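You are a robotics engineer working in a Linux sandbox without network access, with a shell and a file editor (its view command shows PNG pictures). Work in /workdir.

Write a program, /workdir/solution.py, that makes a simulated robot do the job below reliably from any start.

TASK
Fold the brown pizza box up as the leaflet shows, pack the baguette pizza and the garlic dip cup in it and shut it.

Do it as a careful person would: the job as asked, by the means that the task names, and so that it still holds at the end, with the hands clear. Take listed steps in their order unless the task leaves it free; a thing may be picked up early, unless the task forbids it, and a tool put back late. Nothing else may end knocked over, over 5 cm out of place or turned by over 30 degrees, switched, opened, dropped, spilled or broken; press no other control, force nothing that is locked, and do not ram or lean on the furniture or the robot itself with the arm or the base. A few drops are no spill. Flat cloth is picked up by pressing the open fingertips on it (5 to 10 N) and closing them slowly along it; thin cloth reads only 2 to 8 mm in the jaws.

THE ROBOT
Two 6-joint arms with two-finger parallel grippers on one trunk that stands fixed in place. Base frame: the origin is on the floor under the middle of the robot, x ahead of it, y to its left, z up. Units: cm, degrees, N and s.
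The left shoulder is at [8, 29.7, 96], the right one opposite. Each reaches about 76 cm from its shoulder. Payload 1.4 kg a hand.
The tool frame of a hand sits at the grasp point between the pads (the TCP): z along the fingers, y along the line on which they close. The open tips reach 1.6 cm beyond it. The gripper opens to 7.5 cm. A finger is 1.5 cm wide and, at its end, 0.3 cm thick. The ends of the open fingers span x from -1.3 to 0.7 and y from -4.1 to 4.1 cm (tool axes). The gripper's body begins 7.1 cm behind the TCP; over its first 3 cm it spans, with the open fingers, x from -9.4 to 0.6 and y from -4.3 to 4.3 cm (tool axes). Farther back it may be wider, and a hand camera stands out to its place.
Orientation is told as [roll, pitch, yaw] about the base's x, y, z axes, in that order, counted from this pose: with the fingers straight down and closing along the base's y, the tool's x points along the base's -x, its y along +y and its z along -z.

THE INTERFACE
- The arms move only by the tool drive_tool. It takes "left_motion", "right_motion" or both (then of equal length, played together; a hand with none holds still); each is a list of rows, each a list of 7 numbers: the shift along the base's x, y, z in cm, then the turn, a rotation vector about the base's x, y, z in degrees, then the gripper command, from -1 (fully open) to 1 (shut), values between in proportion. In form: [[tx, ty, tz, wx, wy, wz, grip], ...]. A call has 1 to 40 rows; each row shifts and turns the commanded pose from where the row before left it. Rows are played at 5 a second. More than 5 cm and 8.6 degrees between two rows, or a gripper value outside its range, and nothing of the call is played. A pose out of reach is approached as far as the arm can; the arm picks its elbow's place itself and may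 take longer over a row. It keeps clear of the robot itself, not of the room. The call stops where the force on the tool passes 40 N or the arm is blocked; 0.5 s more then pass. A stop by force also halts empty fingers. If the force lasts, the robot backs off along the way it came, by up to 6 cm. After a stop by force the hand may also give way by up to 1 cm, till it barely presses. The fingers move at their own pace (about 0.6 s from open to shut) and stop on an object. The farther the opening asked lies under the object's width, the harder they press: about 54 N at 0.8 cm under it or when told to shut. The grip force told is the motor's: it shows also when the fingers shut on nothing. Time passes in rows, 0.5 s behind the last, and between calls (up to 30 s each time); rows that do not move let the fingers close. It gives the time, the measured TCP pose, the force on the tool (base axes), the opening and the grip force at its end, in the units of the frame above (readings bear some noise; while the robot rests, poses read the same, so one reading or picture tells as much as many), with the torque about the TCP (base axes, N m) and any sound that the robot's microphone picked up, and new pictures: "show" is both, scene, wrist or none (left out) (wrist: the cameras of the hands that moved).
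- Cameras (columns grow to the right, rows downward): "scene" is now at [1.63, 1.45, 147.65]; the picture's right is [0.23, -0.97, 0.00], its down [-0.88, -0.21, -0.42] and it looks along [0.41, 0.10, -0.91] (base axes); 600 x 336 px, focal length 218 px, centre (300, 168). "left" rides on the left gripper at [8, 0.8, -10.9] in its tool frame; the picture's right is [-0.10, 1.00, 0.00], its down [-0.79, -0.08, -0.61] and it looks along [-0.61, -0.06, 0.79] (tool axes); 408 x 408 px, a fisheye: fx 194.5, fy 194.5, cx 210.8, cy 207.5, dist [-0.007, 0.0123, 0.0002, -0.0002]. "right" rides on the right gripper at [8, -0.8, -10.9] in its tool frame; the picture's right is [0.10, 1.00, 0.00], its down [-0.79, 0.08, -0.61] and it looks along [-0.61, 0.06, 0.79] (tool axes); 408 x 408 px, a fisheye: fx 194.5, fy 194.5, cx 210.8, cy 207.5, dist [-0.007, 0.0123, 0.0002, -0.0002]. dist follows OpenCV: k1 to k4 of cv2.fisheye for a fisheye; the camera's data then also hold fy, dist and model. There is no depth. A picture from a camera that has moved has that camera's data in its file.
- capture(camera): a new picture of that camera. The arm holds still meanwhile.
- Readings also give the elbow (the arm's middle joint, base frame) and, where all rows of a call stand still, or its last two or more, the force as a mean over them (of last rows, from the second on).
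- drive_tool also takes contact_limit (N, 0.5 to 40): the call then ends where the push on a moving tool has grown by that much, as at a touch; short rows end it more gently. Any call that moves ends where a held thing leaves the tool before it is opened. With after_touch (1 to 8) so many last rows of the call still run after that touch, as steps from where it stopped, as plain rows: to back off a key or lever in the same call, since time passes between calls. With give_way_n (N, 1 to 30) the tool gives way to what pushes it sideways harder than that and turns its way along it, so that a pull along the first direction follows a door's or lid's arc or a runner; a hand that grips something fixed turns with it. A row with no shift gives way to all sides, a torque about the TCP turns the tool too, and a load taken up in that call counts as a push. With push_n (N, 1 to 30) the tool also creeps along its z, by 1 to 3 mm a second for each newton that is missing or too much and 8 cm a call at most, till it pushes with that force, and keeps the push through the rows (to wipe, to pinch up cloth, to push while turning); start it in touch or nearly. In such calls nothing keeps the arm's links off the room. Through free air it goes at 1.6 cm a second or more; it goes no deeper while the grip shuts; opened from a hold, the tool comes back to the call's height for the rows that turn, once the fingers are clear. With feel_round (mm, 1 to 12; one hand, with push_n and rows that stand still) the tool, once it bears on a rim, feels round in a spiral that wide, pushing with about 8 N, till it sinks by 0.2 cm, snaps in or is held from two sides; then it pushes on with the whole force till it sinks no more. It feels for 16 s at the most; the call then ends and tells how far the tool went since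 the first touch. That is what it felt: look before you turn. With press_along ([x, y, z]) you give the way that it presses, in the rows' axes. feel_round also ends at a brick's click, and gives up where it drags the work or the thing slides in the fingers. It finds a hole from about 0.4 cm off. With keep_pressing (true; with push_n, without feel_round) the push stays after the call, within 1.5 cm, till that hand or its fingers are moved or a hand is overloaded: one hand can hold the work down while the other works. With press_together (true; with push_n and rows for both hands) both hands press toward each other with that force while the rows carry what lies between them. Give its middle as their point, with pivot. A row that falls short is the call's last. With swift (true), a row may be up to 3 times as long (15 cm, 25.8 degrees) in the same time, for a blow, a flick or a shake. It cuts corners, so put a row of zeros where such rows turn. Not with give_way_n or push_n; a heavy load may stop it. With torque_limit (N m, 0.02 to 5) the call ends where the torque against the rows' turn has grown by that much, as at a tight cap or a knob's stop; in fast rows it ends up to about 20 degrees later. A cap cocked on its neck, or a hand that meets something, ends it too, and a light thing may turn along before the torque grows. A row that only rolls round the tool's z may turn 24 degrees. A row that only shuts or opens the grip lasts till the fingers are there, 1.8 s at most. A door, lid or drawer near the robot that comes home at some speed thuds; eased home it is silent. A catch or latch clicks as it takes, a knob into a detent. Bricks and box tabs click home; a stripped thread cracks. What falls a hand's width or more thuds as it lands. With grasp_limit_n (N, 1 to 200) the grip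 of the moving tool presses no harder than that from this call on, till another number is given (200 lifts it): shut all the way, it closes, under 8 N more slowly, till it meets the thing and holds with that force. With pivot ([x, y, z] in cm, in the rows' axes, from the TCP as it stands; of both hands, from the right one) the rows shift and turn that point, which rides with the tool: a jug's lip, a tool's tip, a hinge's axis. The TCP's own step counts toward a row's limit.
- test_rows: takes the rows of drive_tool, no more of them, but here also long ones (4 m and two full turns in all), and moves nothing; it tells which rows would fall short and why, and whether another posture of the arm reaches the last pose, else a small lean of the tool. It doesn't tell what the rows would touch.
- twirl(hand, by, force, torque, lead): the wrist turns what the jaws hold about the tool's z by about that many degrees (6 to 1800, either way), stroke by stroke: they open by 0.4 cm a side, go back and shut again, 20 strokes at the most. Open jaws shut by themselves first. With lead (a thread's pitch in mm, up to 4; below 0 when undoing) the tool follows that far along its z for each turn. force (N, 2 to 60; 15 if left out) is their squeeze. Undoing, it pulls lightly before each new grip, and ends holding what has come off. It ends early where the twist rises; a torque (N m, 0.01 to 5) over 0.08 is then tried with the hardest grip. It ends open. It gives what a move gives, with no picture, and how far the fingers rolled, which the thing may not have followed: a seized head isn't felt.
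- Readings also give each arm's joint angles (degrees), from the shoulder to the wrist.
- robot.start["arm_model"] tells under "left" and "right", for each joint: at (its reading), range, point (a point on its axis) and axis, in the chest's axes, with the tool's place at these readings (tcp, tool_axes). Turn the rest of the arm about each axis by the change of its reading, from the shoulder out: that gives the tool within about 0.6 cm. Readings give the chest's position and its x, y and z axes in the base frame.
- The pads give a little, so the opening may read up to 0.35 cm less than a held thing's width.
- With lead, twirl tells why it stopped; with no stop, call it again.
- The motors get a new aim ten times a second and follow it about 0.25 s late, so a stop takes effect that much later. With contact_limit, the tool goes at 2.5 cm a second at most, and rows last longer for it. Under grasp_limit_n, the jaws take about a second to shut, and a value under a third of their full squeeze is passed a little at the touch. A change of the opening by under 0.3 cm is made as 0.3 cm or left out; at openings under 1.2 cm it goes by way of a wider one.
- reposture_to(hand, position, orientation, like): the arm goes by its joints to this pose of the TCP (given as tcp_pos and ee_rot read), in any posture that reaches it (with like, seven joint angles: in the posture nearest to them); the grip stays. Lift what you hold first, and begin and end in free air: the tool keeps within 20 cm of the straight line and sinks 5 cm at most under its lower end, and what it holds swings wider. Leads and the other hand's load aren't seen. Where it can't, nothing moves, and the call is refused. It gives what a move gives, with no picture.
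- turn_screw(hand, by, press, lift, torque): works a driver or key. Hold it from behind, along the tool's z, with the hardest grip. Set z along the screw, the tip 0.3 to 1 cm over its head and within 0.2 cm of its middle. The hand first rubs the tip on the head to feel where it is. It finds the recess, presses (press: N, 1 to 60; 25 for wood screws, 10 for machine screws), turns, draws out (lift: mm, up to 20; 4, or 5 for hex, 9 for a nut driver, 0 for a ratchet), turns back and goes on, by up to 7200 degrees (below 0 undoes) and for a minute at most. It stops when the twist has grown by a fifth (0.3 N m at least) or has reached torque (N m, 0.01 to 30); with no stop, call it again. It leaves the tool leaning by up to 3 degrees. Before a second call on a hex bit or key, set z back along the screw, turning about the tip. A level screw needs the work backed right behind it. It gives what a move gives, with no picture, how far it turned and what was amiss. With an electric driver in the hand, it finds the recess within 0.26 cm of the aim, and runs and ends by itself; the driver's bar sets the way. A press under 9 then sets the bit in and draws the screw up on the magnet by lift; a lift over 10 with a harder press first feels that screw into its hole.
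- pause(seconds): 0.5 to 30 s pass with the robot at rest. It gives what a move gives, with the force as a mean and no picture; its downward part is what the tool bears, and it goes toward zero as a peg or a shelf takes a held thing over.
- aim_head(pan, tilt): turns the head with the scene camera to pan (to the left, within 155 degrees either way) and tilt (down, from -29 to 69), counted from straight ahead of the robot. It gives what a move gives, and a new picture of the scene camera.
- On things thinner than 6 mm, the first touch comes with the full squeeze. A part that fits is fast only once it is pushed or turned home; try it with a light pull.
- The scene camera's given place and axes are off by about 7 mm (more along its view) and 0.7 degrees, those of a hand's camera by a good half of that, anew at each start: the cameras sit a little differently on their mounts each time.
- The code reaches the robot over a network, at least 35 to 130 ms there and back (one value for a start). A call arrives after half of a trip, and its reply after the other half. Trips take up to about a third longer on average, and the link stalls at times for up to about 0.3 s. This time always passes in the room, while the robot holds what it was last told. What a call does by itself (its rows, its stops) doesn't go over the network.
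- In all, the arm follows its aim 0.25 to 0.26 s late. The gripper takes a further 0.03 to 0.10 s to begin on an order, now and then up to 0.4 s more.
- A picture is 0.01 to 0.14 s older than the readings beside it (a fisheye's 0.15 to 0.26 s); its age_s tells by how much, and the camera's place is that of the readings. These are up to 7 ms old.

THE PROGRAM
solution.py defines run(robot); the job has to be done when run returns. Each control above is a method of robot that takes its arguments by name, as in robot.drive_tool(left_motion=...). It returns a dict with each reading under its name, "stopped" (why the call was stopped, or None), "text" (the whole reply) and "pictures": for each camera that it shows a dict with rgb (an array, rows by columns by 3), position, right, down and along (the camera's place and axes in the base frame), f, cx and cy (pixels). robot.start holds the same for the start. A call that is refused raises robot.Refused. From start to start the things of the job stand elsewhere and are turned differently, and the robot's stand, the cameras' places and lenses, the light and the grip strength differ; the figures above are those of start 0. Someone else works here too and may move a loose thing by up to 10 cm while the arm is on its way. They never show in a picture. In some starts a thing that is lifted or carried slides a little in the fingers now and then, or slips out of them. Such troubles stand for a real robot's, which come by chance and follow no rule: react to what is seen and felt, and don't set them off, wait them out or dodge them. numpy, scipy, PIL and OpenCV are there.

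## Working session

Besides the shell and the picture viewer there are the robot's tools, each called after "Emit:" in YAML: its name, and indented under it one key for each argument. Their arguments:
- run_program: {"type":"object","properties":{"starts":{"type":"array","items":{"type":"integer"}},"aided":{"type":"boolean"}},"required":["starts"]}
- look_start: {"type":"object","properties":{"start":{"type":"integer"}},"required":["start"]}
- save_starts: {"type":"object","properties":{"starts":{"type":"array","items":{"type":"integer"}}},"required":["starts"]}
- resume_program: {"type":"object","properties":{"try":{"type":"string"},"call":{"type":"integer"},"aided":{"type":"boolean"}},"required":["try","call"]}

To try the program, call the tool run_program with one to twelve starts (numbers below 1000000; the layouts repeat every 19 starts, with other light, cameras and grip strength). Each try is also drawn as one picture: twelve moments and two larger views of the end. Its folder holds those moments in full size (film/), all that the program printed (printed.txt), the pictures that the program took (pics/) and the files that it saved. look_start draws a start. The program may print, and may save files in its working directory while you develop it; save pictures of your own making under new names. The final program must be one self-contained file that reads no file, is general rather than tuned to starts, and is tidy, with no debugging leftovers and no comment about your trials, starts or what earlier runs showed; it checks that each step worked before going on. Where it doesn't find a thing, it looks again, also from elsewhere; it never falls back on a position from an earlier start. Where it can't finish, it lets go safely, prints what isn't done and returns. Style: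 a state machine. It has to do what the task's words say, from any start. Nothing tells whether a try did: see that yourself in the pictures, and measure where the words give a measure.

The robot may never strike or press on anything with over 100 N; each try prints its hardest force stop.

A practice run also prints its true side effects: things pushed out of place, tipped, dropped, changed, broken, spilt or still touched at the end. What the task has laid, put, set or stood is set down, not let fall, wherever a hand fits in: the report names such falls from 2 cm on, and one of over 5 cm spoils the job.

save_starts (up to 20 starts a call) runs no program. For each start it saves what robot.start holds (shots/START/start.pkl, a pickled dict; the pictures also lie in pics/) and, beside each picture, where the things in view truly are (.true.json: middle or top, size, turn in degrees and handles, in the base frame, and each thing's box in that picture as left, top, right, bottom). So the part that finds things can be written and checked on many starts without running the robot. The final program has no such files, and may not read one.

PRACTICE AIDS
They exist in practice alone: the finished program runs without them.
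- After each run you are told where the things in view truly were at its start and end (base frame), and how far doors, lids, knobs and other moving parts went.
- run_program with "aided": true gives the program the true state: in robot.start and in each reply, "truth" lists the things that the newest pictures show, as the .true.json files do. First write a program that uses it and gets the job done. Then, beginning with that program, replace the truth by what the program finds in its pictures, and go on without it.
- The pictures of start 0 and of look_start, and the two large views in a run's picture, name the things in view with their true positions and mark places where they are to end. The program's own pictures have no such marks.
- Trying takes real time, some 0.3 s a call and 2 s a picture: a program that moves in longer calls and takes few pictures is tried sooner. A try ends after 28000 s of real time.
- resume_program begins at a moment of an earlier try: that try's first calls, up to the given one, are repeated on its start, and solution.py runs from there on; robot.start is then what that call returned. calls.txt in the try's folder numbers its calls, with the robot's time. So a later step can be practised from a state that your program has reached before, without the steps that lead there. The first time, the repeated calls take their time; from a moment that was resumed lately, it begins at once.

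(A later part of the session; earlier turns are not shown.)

```bash
cd /workdir && ls && wc -l src/*.py && cat mk.sh r.py devkit.py
```

```text
L
M
cal.pkl
cal1.py
cal2.py
cal3.py
cal4.py
crop.py
dev.py
devkit.py
ed.py
errors.pkl
fmap.py
fmap2.py
kin.py
lib.py
mk.sh
mock.py
mock2.py
model.py
off.py
old
pics
plan_dev.py
r.py
runs
sheet.py
shots
solution.py
src
st.py
start0
t.py
view
vis_dev.py
x.py
x1.py
x2.py
x3.py
    70 src/a_head.py
   234 src/b_arm.py
   139 src/c_box.py
   359 src/d_sight.py
   116 src/e_bench.py
   229 src/f_moves.py
   109 src/g_fold.py
    62 src/h_ears.py
    69 src/i_front.py
   109 src/j_lid.py
    49 src/k_food.py
   107 src/l_layout.py
   291 src/m_work.py
   250 src/n_folder.py
   130 src/p_job.py
  2323 total
#!/bin/sh
cat src/*.py devkit.py "$@" > solution.py && python3 -c "import solution"
VERBOSE=False
def run(robot):
    go(robot,'done')

# ---- dev only
import pickle, os, builtins, time
def print(*a): builtins.print(*a,file=open('log.txt','a'))
f2=lambda a,n=2: ' '.join(f'{x:.{n}f}' for x in np.ravel(a))
SHORT={'left side':'side-','right side':'side+','left front ear':'fear-','right front ear':'fear+','left back ear':'bear-','right back ear':'bear+','front wall':'front','wall top':'top','inner wall':'inner','back wall':'back','lid':'lid','left lid wing':'wing-','right lid wing':'wing+','lid flap':'flap'}
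class Spy:
    """wraps the robot: counts calls, keeps truth, prints oddities"""
    def __init__(s,robot,n=0):
        s.r=robot; s.n=n; s.Refused=robot.Refused; s.start=robot.start; s.ang={}; s.T={}; s.t=0; s.take(robot.start)
    def take(s,r):
        t=r.get('truth') or []; s.t=r.get('t',s.t)
        if isinstance(t,dict): t=t['things']
        for a in t:
            n=a['name'].replace('brown pizza box ',''); s.T[n]=a
            if n in SHORT: s.ang[SHORT[n]]=a['now']
    def box(s):
        b=s.T.get('brown pizza box')
        return frame(turn(Z,b['yaw']),[*b['centre'][:2],74]) if b else np.eye(4)
    def __getattr__(s,k):
        f=getattr(s.r,k)
        def g(**a):
            B=s.box(); r=f(**a); s.n+=1; s.take(r); d=step_between(B,s.box())
            if np.hypot(*d[:2])>.4 or abs(d[5])>2: print(f'  #{s.n} box moved',f2(d[[0,1,5]],1))
            for l in r.get('text','').split('\n'):
                if k!='capture' and l and not l.startswith(('t:','left_','right_','chest','head','left joints','right joints','stops so','picture')): print(f'  #{s.n} !',l[:110])
            return r
        return g
SPY=None
_observe=Sight.observe
def observe(self,shot,*a,**k):
    before=self.state.copy(),self.doubt.copy(),dict(self.postures); t=time.time()
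    ok=_observe(self,shot,*a,**k); s=SPY
    if s is None: return ok
    v=shot.view
    if KEEP: pickle.dump(dict(pic=v.lens,camera=v.camera,rest=shot[1:],before=before,after=self.state.copy(),mounts=self.mounts,ang=dict(s.ang),T=dict(s.T),food=dict(self.scene.food)),open(f'shot_{s.n:04d}.pkl','wb'))
    d=step_between(s.box(),self.scene.box)
    off=' '.join(f'{n}={self.scene.angles[n]:.0f}/{s.ang[n]:.0f}~{self.spread(n):.0f}' for n in s.ang if abs(self.scene.angles[n]-s.ang[n])>3)
    if VERBOSE or not ok or off!=getattr(self,'off',''): print(f'  #{s.n} see {v.camera[0]} {"ok" if ok else "NO"} {self.last[0]} {self.last[1]:.2f}',f2(d[[0,1,2,5]],1) if s.T else '',off)
    self.off=off
    return ok
Sight.observe=observe; KEEP=True; VERBOSE=True
def state(keys=None):
    s=SPY; old=vars(s).get('old',{}); s.old=dict(s.ang)
    keys=keys.split() if keys else [k for k,v in s.ang.items() if abs(v-old.get(k,0))>1.5]
    return f"#{s.n} "+' '.join(f'{k}={s.ang[k]:.0f}' for k in keys)
def wrap(cls,name,before=None,after=None):
    f=getattr(cls,name)
    def g(self,*a,**k):
        if before: before(self,*a,**k)
        r=f(self,*a,**k)
        if after: after(self,r,*a,**k)
        return r
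    setattr(cls,name,g)
def xyy(T): return f2([T[0,3],T[1,3],atan(T[1,0],T[0,0])],1)
wrap(Worker,'slide',lambda s,st: print('SLIDE',xyy(s.scene.box),'->',xyy(st)),lambda s,r,st: print('  slid',xyy(s.scene.box)))
wrap(Worker,'plan_slide',None,lambda s,r,st: print('  slide from',xyy(s.scene.box),r and (r.hand,f2(r.move.grip[:2,3],0),f2(r.move.grip[:3,1],1),f2(r.move.grip[:3,2],1))))
def foodtruth(n):
    t=SPY.T.get({'cup':'garlic dip cup','baguette':'baguette pizza'}[n]); return f2([*t['centre'],t['yaw'],t['tilt']],1) if t else ''
wrap(Worker,'pick',lambda s,h,n,c: print('CARRY',h,n,xyy(c.start),'->',xyy(c.end),'true',foodtruth(n)))
wrap(Worker,'see_food',None,lambda s,r,h,n,**k: print(f'  #{SPY.n} food',n,k or '',r is not None and xyy(r),'true',foodtruth(n)))
wrap(Worker,'check_held',lambda s,h,n: print(f'  #{SPY.n} held',h,s.body.width(h),s.body.squeeze(h),f2(s.body.pose(h)[:3,2],1),'true',foodtruth(n)))
wrap(Stroke,'anchor',None,lambda s,r,p,w: print(f'STROKE #{SPY.n} t{SPY.t:.0f} from {s.bend:.0f} end {s.end:.0f}',f2(s.choices,1),f'inset {s.inset:.2f} z {s.tip[2]-s.crease[2]:.2f} skew {s.skew:.1f}'))
wrap(Stroke,'feel',None,lambda s,r,p,w: print(f'  felt {s.inset:.2f}'))
wrap(Stroke,'gain',lambda s: vars(s).get('told') or (print('  ->',state()),setattr(s,'told',1)))
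def save(tag,job):
    body=job.body; r,rd=body.robot,body.reading; body.robot=body.reading=None
    class P(pickle.Pickler):
        def reducer_override(self,o):
            if isinstance(o,type) and o.__name__ in globals() and globals()[o.__name__] is o: return eval,('__import__("builtins").CLASSES["%s"]'%o.__name__,)
            return NotImplemented
    P(open(f'state_{SPY.n}.pkl','wb')).dump((SPY.n,SPY.ang,SPY.T,tag,job)); body.robot,body.reading=r,rd
    print(f'=== {tag} at #{SPY.n} t={SPY.t:.0f}',state())
def begin(robot,run=None):
    global SPY,JOB
    SPY=Spy(robot); builtins.CLASSES=globals()
    if robot.start['t']==0: JOB=Job(SPY); return JOB,'survey'
    SPY.n,SPY.ang,SPY.T,tag,JOB=pickle.load(open(f'/workdir/runs/{run[0]}/state_{run[1]}.pkl','rb')); SPY.take(SPY.start)
    JOB.body.robot,JOB.body.reading=SPY,SPY.start; vars(JOB.scene).setdefault('packed',set(getattr(JOB,'packed',())))
    return JOB,tag
class Until(Exception): pass
def go(robot,until,run=None):
    job,st=begin(robot,run)
    def after(s,r):
        save(r,s)
        if r==until!='done': raise Until
    for n in STEPS+('recover',): wrap(Job,n,None,after)
    try: job.work(st); print('END',f't={SPY.t:.0f}',state(' '.join(SPY.ang)))
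    except Until: pass
    except Exception as e: oops(e); return None
    return job
def away(): SPY.aim_head(pan=150,tilt=-25)
def oops(e):
    import traceback
    print('CRASH',repr(e),' < '.join(f'{f.name}: {f.line[:70]}' for f in traceback.extract_tb(e.__traceback__)[::-1][:3]))
wrap(Folder,'sweep_ear',None,lambda s,r,e,*a: print('EAR',e,state()))
```

```bash
cd /workdir && cat src/a_head.py src/b_arm.py src/c_box.py
```

```text
"""Folds the pizza box, packs the baguette and the dip cup, and shuts the lid.

Lengths are in cm, angles in degrees, forces in N. A pose is a 4x4 matrix.
The box's frame: u across the box, v from the front wall to the lid, z up from the table.
"""
from collections import Counter, namedtuple
from contextlib import suppress
from functools import cached_property

import cv2
import numpy as np
from scipy.ndimage import map_coordinates
from scipy.optimize import least_squares
from scipy.spatial.distance import cdist
from scipy.spatial.transform import Rotation

HANDS = ('left', 'right')
X, Y, Z = np.eye(3)


def turn(axis, degrees):
    axis = np.asarray(axis, float)
    x, y, z = axis / np.linalg.norm(axis)
    K = np.array([[0, -z, y], [z, 0, -x], [-y, x, 0]])
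    return np.eye(3) + sin(degrees) * K + (1 - cos(degrees)) * K @ K


def sin(degrees):
    return np.sin(np.radians(degrees))


def cos(degrees):
    return np.cos(np.radians(degrees))


def atan(y, x):
    return np.degrees(np.arctan2(y, x))


def unit(v):
    return v / (np.linalg.norm(v, axis=-1, keepdims=True) + 1e-12)


def cross(a, b):
    return np.array([a[1] * b[2] - a[2] * b[1], a[2] * b[0] - a[0] * b[2], a[0] * b[1] - a[1] * b[0]])


def frame(R, p):
    T = np.eye(4)
    T[:3, :3], T[:3, 3] = R, p
    return T


def inverse(T):
    return frame(T[:3, :3].T, -T[:3, :3].T @ T[:3, 3])


def place(T, points):
    return np.asarray(points, float) @ T[:3, :3].T + T[:3, 3]


def nudge(x):
    """The small move of a rotation vector x[:3] and a shift x[3:]."""
    return frame(Rotation.from_rotvec(x[:3], degrees=True).as_matrix(), x[3:6])


def step_between(A, B):
    """Shift and rotation vector, in the outer axes, that lead from pose A to pose B."""
    return np.r_[B[:3, 3] - A[:3, 3], Rotation.from_matrix(B[:3, :3] @ A[:3, :3].T).as_rotvec(degrees=True)]


# ---------------------------------------------------------------- the arms

SHOULDER = {'left': np.array([6., 30., 96.]), 'right': np.array([6., -30., 96.])}
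UPPER, FORE, FORE_BEND, WRIST, HAND_LEN, HAND_OFF = 26.4, 25.22, 13.76, 7.4, 16.62, 4.41
JOINT_STIFFNESS = np.radians([80., 80, 80, 10, 10, 10])  # N m per degree
TIP, OPEN = 1.6, 7.5
FINGERS_DOWN = np.diag([-1., 1, -1])
CAMERA_AT = np.array([8., 0, -10.9])
SHUT_FINGERS = np.array([(x, s * (.3 + .28 * up), -up) for up in np.arange(0, 4.5, .25)
                         for x in np.linspace(.6, -.6 - .9 * up, 4) for s in (-1, 1)])  # their hull, from the tip
Links = namedtuple('Links', 'tool axes points')


def joints_of(hand, T):
    """The six joint angles for a tool pose; out of reach, the arm is stretched."""
    R = T[:3, :3]
    W = T[:3, 3] - R @ [HAND_OFF, 0, HAND_LEN] - SHOULDER[hand]
    q1 = atan(W[1], W[0])
    out, side = np.array([cos(q1), sin(q1), 0]), np.array([-sin(q1), cos(q1), 0])
    across = R[:, 2] @ side
    d = unit(R[:, 2] - across * side)
    k = cross(d, side)
    J = W - WRIST * d - 2 * out
    span = np.hypot(J @ out, J[2])
    bend = np.degrees(np.arccos(np.clip((span ** 2 - UPPER ** 2 - FORE ** 2) / (2 * UPPER * FORE), -1, 1)))
    q2 = atan(J @ out, J[2]) - atan(FORE * sin(bend), UPPER + FORE * cos(bend))
    q3 = bend + FORE_BEND
    q4 = 180 - atan(d @ out, -d[2]) - q2 - q3
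    q5 = np.degrees(np.arcsin(np.clip(across, -1, 1)))
    q6 = atan(R[:, 1] @ k, -R[:, 0] @ k)
    return np.array([q1, q2, q3, q4, q5, q6])


def leeway(q):
    """The least margin to a joint's limit or to the stretched elbow."""
    return min(q[2] - FORE_BEND - 8, 175 - q[2], 88 - abs(q[3]), 88 - abs(q[4]), 118 - abs(q[5]))


def links_of(hand, q):
    """The tool pose and the joints' axes at these joint angles."""
    out, side = np.array([cos(q[0]), sin(q[0]), 0]), np.array([-sin(q[0]), cos(q[0]), 0])
    fore, pitch = q[1] + q[2] - FORE_BEND, 180 - q[1] - q[2] - q[3]
    S = SHOULDER[hand] + 2 * out
    E = S + UPPER * (sin(q[1]) * out + cos(q[1]) * Z)
    J = E + FORE * (sin(fore) * out + cos(fore) * Z)
    d = sin(pitch) * out - cos(pitch) * Z
    W, k = J + WRIST * d, cross(d, side)
    z = cos(q[4]) * d + sin(q[4]) * side
    x = -cos(q[5]) * k + sin(q[5]) * cross(k, z)
    tool = frame(np.array([x, cross(z, x), z]).T, W + HAND_OFF * x + HAND_LEN * z)
    return Links(tool, np.array([Z, side, side, side, k, z]), np.array([SHOULDER[hand], S, E, J, W, W]))


def torques(links, force, at):
    return (np.cross(at - links.points, force) * links.axes).sum(1) / 100


def weight_torques(links):
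    _, S, E, J, W, _ = links.points
    total = np.zeros(6)
    for weight, at, carried_by in ((10, place(links.tool, [-3.5, 0, -12]), 6), (4, W, 4),
                                   (10, (E + 2 * J) / 3, 3), (15, (S + 2 * E) / 3, 2)):
        total[:carried_by] += torques(links, -weight * Z, at)[:carried_by]
    return total


class Arm:
    """Relates where the tool is read to where it truly is.

    The errors are six joint offsets, the mount's tilt (2) and shift (3), the give of the elbow and of the
    wrist under load, the turn (3) and shift (3) of the camera, and six offsets that hold only near one posture.
    """
    USUAL = np.r_[np.zeros(11), .2, .45, np.zeros(12)]
    SPREAD = np.r_[1, 1.5, 1.5, 3, 2, 2, 1, 1, 1, .7, .5, .15, .25, .35, .35, .35, .25, .25, .45, .15, .15, .2, .4, .4, .4]
    CAMERA, PASSING = slice(13, 19), slice(19, 25)

    def __init__(self, hand):
        self.hand = hand
        self.errors = self.USUAL.copy()

    def _mount(self, errors):
        S = SHOULDER[self.hand]
        return frame(np.eye(3), S) @ nudge(np.r_[errors[6:8], 0, errors[8:11]]) @ frame(np.eye(3), -S)

    @staticmethod
    def _give(errors):
        return np.array([0, 0, errors[11], errors[12], errors[12], errors[12]])

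    def true_pose(self, read, load=0., errors=None):
        errors = self.errors if errors is None else errors
        q = joints_of(self.hand, read)
        links = links_of(self.hand, q)
        bent = links_of(self.hand, q + errors[:6] + errors[self.PASSING] + self._give(errors) * (weight_torques(links) + load)).tool
        return self._mount(errors) @ bent @ inverse(links.tool) @ read

    def command(self, T, force=None, at=None):
        """Joint angles to ask for so that the tool is truly at T and exerts `force` at the point `at`."""
        back = inverse(self._mount(self.errors))
        q = joints_of(self.hand, back @ T)
        links, give = links_of(self.hand, q), self._give(self.errors)
        q = q - self.errors[:6] - self.errors[self.PASSING] - give * weight_torques(links)
        if force is not None:
            q = q + torques(links, force, place(back, at)) * (1 / JOINT_STIFFNESS + give)
        return q


def hand_balls(width):
    """Spheres (x, y, z, radius) in the tool's frame that cover the gripper and its camera."""
    balls = [(x, y, -7.8, 1.3) for x in (-8.2, -5.7, -3.1, -.5) for y in (-3.2, -1.1, 1.1, 3.2)]
    balls += [(-4.4, 0, z, 3.2) for z in (-10.5, -13, -15.5)]
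    balls += [(x, 0, -12, .9) for x in (0, 1.5, 3, 4.5, 6)] + [(8.6, 0, -11.8, 2.2)]
    finger = ((-.7, 1.1, -5.8, 1.4), (-3, 1.1, -5.8, 1.4), (-5.3, 1.1, -5.8, 1.4), (-7.8, 1.1, -6.2, 1.5),
              (-.4, .8, -3.4, 1), (-2.2, .8, -3.4, 1), (-4, .7, -3.6, .9), (-.2, .5, -1.6, .7),
              (-1.4, .5, -1.6, .7), (-2.5, .5, -1.9, .6), (0, .3, -.2, .5), (-1.2, .3, -.2, .5), (0, .15, 1.1, .4))
    balls += [(x, s * (width / 2 + y), z, r) for s in (-1, 1) for x, y, z, r in finger]
    return np.array(balls)


def arm_balls(hand, q, width):
    """Spheres over the hand and wrist, and spheres over the upper arm and forearm."""
    links = links_of(hand, q)
    _, S, E, J, W, _ = links.points
    side, k = links.axes[1], links.axes[4]
    balls = hand_balls(width)
    wrist = [[*(J + 1.5 * side), 4], [*(J - 1.5 * side), 4], [*(W + 3.5 * k), 3.8], [*(W + 8 * k), 4.2], [*W, 3.6]]
    knee = E + 6 * (sin(q[1] + q[2] - 90) * cross(side, Z) + cos(q[1] + q[2] - 90) * Z)
    t = np.linspace(0, 1, 6)[:, None]
    return (np.vstack([np.c_[place(links.tool, balls[:, :3]), balls[:, 3]], wrist]),
            np.vstack([np.c_[S + t * (E - S), 4.5 + 1.5 * t], np.c_[knee + t * (J - knee), 5.2 - 1.4 * t]]))


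def body_gap(hand, q, width):
    """How far the hand is from the zone that the robot keeps free round its platform, mast and upper arm."""
    balls, arm = arm_balls(hand, q, width)
    platform = np.hypot(np.maximum(balls[:, 0] - 16.5, 0), np.maximum(balls[:, 2] - 89, 0))
    mast = np.hypot(balls[:, 0], balls[:, 1]) - 13
    return min((np.minimum(platform, mast) - balls[:, 3]).min(), gap(balls[:-5], arm[:6])) - .9


def gap(A, B):
    return (cdist(A[:, :3], B[:, :3]) - A[:, None, 3] - B[None, :, 3]).min(initial=99.)


Goal = namedtuple('Goal', 'pose width force at', defaults=[None] * 4)


class Body:
    """Drives the two arms to true poses and keeps the newest readings."""

    def __init__(self, robot):
        self.robot, self.reading = robot, robot.start
        self.arms = {hand: Arm(hand) for hand in HANDS}
        self.aim = {hand: self.read_pose(hand) for hand in HANDS}
        self.opening = {hand: min(self.width(hand), OPEN) for hand in HANDS}
        self.clicks = 0

    def read_pose(self, hand):
        R = Rotation.from_euler('xyz', self.reading[hand + '_ee_rot'], degrees=True).as_matrix()
        return frame(R @ FINGERS_DOWN, self.reading[hand + '_tcp_pos'])

    def load(self, hand):
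        return (joints_of(hand, self.read_pose(hand)) - joints_of(hand, self.aim[hand])) * JOINT_STIFFNESS

    def pose(self, hand):
        return self.arms[hand].true_pose(self.read_pose(hand), self.load(hand))

    def joints(self, hand):
        return joints_of(hand, self.pose(hand))

    def balls(self, hand):
        return np.vstack(arm_balls(hand, self.joints(hand), self.width(hand)))

    def width(self, hand):
        return self.reading[hand + '_gripper_width']

    def squeeze(self, hand):
        return self.reading[hand + '_grasp_force']

    def force(self, hand):
        return np.array(self.reading[hand + '_force'])

    def _row(self, hand, step):
        return [*map(float, step), float(np.clip(1 - 2 * self.opening[hand] / OPEN, -1, 1))]

    def _rows(self, hand, goals, speed, spin):
        rows = []
        for goal in goals:
            target = self.aim[hand]
            if goal.pose is not None:
                target = links_of(hand, self.arms[hand].command(goal.pose, goal.force, goal.at)).tool
            step = step_between(self.aim[hand], target)
            n = int(max(np.linalg.norm(step[:3]) / speed, np.linalg.norm(step[3:]) / spin)) + 1
            self.aim[hand] = target
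            if goal.width is not None:
                self.opening[hand] = goal.width
            rows += [self._row(hand, step / n)] * n
        return rows

    def play(self, rows, wait=0, **options):
        """Plays rows for one or both hands; tells whether all were played."""
        n = max(map(len, rows.values())) + wait
        rows = {hand: r + [self._row(hand, np.zeros(6))] * (n - len(r)) for hand, r in rows.items()}
        for first in range(0, n, 40):
            motions = {hand + '_motion': r[first:first + 40] for hand, r in rows.items()}
            self.reading = self.robot.drive_tool(**motions, **options)
            self._listen()
            short = [h for h in rows if self.reading['stopped'] or h + ' hand out of reach' in self.reading['text']]
            for hand in short:
                self.aim[hand] = self.read_pose(hand)
            if short:
                return False
        return True

    def strayed(self, hand):
        """In free air: tells whether the tool rests off its aim, and then counts on from where it is."""
        off = step_between(self.aim[hand], self.read_pose(hand))
        if np.linalg.norm(off[:3]) < .7 and np.linalg.norm(off[3:]) < 2.2:
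            return False
        self.aim[hand] = self.read_pose(hand)
        return True

    def move(self, hand, *goals, speed=2., spin=7., **options):
        return self.play({hand: self._rows(hand, goals, speed, spin)}, **options)

    def pause(self, seconds):
        self.reading = self.robot.pause(seconds=seconds)
        self._listen()

    def _listen(self):
        self.clicks += sum(line.count('click') for line in self.reading['text'].split('\n') if line.startswith('heard'))

    def aim_head(self, pan, tilt):
        self.reading = self.robot.aim_head(pan=pan, tilt=tilt)

# ---------------------------------------------------------------- the box and the bench

CARD = .3
NOTHING = np.zeros((0, 4))
Panel = namedtuple('Panel', 'parent crease axis outline')


def _mirrored(points):
    return [(-u, v) for u, v in points[::-1]]


def _whole(half):
    return half + _mirrored(half)


def _cut_pattern():
    """Each panel with its parent, a point on its crease, the axis of its fold and its outline in the flat blank."""
    panels = {
        'base': Panel(None, None, None, _whole([(9.05, -9.55), (9.05, 9.55)])),
        'front': Panel('base', (0, -9.55), (-1, 0), _whole([(9.05, -13.87), (9.05, -9.55)])),
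        'top': Panel('front', (0, -13.87), (-1, 0), _whole([(8.7, -14.55), (8.7, -13.87)])),
        'inner': Panel('top', (0, -14.55), (-1, 0), _whole(
            [(3.3, -18.53), (3.6, -18.83), (6.4, -18.83), (6.7, -18.53), (8.4, -18.53), (8.7, -14.55)])),
        'back': Panel('base', (0, 9.55), (1, 0), _whole([(9.05, 9.55), (9.05, 13.87)])),
        'lid': Panel('back', (0, 13.87), (1, 0), _whole([(8.58, 13.87), (8.58, 32.)])),
        'flap': Panel('lid', (0, 32.), (1, 0), _whole([(7.95, 32.), (6.85, 35.35)]))}
    for s, tag in ((1, '+'), (-1, '-')):
        put = list if s > 0 else _mirrored
        panels['side' + tag] = Panel('base', (9.05 * s, 0), (0, -s), put(
            [(9.05, -9.22), (13.35, -9.22), (13.35, 9.22), (9.05, 9.22)]))
        panels['fear' + tag] = Panel('side' + tag, (0, -9.22), (-1, 0), put(
            [(9.33, -14.67), (12.1, -14.67), (13.08, -12.7), (13.08, -9.22), (9.33, -9.22)]))
        panels['bear' + tag] = Panel('side' + tag, (0, 9.22), (1, 0), put(
            [(9.33, 9.22), (13.08, 9.22), (13.08, 12.2), (12.1, 14.09), (9.33, 14.09)]))
        panels['wing' + tag] = Panel('lid', (8.58 * s, 0), (0, -s), put(
            [(8.58, 14.4), (9.8, 15.05), (10.8, 16.2), (11.93, 18.25), (11.93, 29.85), (8.58, 31.2)]))
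    return panels


PANELS = _cut_pattern()
HINGES = [name for name in PANELS if name != 'base']
EARS = ('fear+', 'fear-', 'bear+', 'bear-')
FRONT = ('front', 'top', 'inner', 'fear+', 'fear-')
LID = ('back', 'lid', 'flap', 'wing+', 'wing-')


def panel_frames(angles):
    """For each panel the move from the flat blank to its folded place, in the box's frame."""
    frames = {'base': np.eye(4)}
    for name in HINGES:
        panel = PANELS[name]
        R, at = turn([*panel.axis, 0], angles[name]), np.array([*panel.crease, CARD / 2])
        frames[name] = frames[panel.parent] @ frame(R, at - R @ at)
    return frames


def _along_rim(outline, pitch, margin):
    """Points along a panel's outline, each with the outward direction."""
    rim = np.array(outline, float)
    for a, b in zip(rim, np.roll(rim, -1, 0)):
        length, along = np.linalg.norm(b - a), unit(b - a)
        outward = np.array([along[1], -along[0]])
        outward *= -1 if cv2.pointPolygonTest(np.float32(rim), tuple((a + b) / 2 + .05 * outward), False) > 0 else 1
        for t in np.arange(margin, length - margin, pitch):
            yield a + t * along, outward


def _scatter(outline, pitch=1.2):
    """Points over a panel's mid-plane and along its rim."""
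    points = [point for point, _ in _along_rim(outline, pitch, 0)]
    (u0, v0), (u1, v1) = np.min(outline, 0), np.max(outline, 0)
    points += [(u, v) for u in np.arange(u0, u1, pitch) for v in np.arange(v0, v1, pitch)
               if cv2.pointPolygonTest(np.float32(outline), (u, v), True) > .4]
    return np.c_[points, np.full(len(points), CARD / 2)]


def _panel_map():
    """The flat blank drawn at 20 cells a cm; each cell holds its panel's number."""
    cells = np.full((1600, 1600), -1, np.int32)
    for k, panel in enumerate(PANELS.values()):
        cv2.fillPoly(cells, [np.int32(np.round(np.array(panel.outline) * 20 + 800))], k)
    return cells


SCATTER = {name: _scatter(panel.outline) for name, panel in PANELS.items()}
PANEL_MAP = _panel_map()


def panel_at(points):
    cells = np.clip(np.round(points[..., :2] * 20 + 800), 0, 1599).astype(int)
    return PANEL_MAP[cells[..., 1], cells[..., 0]]


class Scene:
    """What is known of the bench and the things on it."""

    def __init__(self):
        self.table = 74.
        self.box = None
        self.angles = dict.fromkeys(HINGES, 0.)
        self.front_edge = self.right_edge = None
        self.clutter = NOTHING
        self.food, self.packed = {}, set()

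    def loose(self):
        return [name for name in sorted(self.food) if name not in self.packed]

    def opened(self):
        """How far the back wall and the lid are bent together; shut, it is 180."""
        return self.angles['back'] + self.angles['lid']

    def box_points(self, without=()):
        frames = panel_frames(self.angles)
        return np.vstack([place(frames[name], SCATTER[name]) for name in PANELS if name not in without])

    def box_balls(self, without=()):
        """Spheres over the parts of the box that stand off the table."""
        points = self.box_points(without)
        points = points[points[:, 2] > .7]
        return np.c_[place(self.box, points), np.full(len(points), CARD / 2)]

    def lid_balls(self, *openings):
        """Spheres over the lid as it stands when opened by each of these angles."""
        points = np.vstack([place(frames[name], SCATTER[name][::2]) for opened in openings for name in LID[1:]
                            for frames in [panel_frames({**self.angles, 'back': min(opened, 90), 'lid': max(opened - 90, 0)})]])
        return np.c_[place(self.box, points), np.full(len(points), .3)]

    def food_balls(self, without=()):
        return np.vstack([NOTHING] + [np.c_[place(pose, FOOD[name].balls[:, :3]), FOOD[name].balls[:, 3]]
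                                      for name, pose in self.food.items() if name not in without])

    def obstacles(self, without=()):
        return np.vstack([self.box_balls(without), self.food_balls(without), self.clutter])


Food = namedtuple('Food', 'length width height grip coloured balls')
FOOD = {'baguette': Food(15., 5.2, 2.6, 4.3, (1.9, 2.6), np.array([(x, y, 1.3, 1.5) for x in np.linspace(-6, 6, 9) for y in (-1.2, 1.2)])),
        'cup': Food(5.4, 5.4, 2.9, 4.8, (2.8, 2.9), np.array([(1.4 * cos(a), 1.4 * sin(a), 1.8, 1.5) for a in range(0, 360, 60)]))}
```

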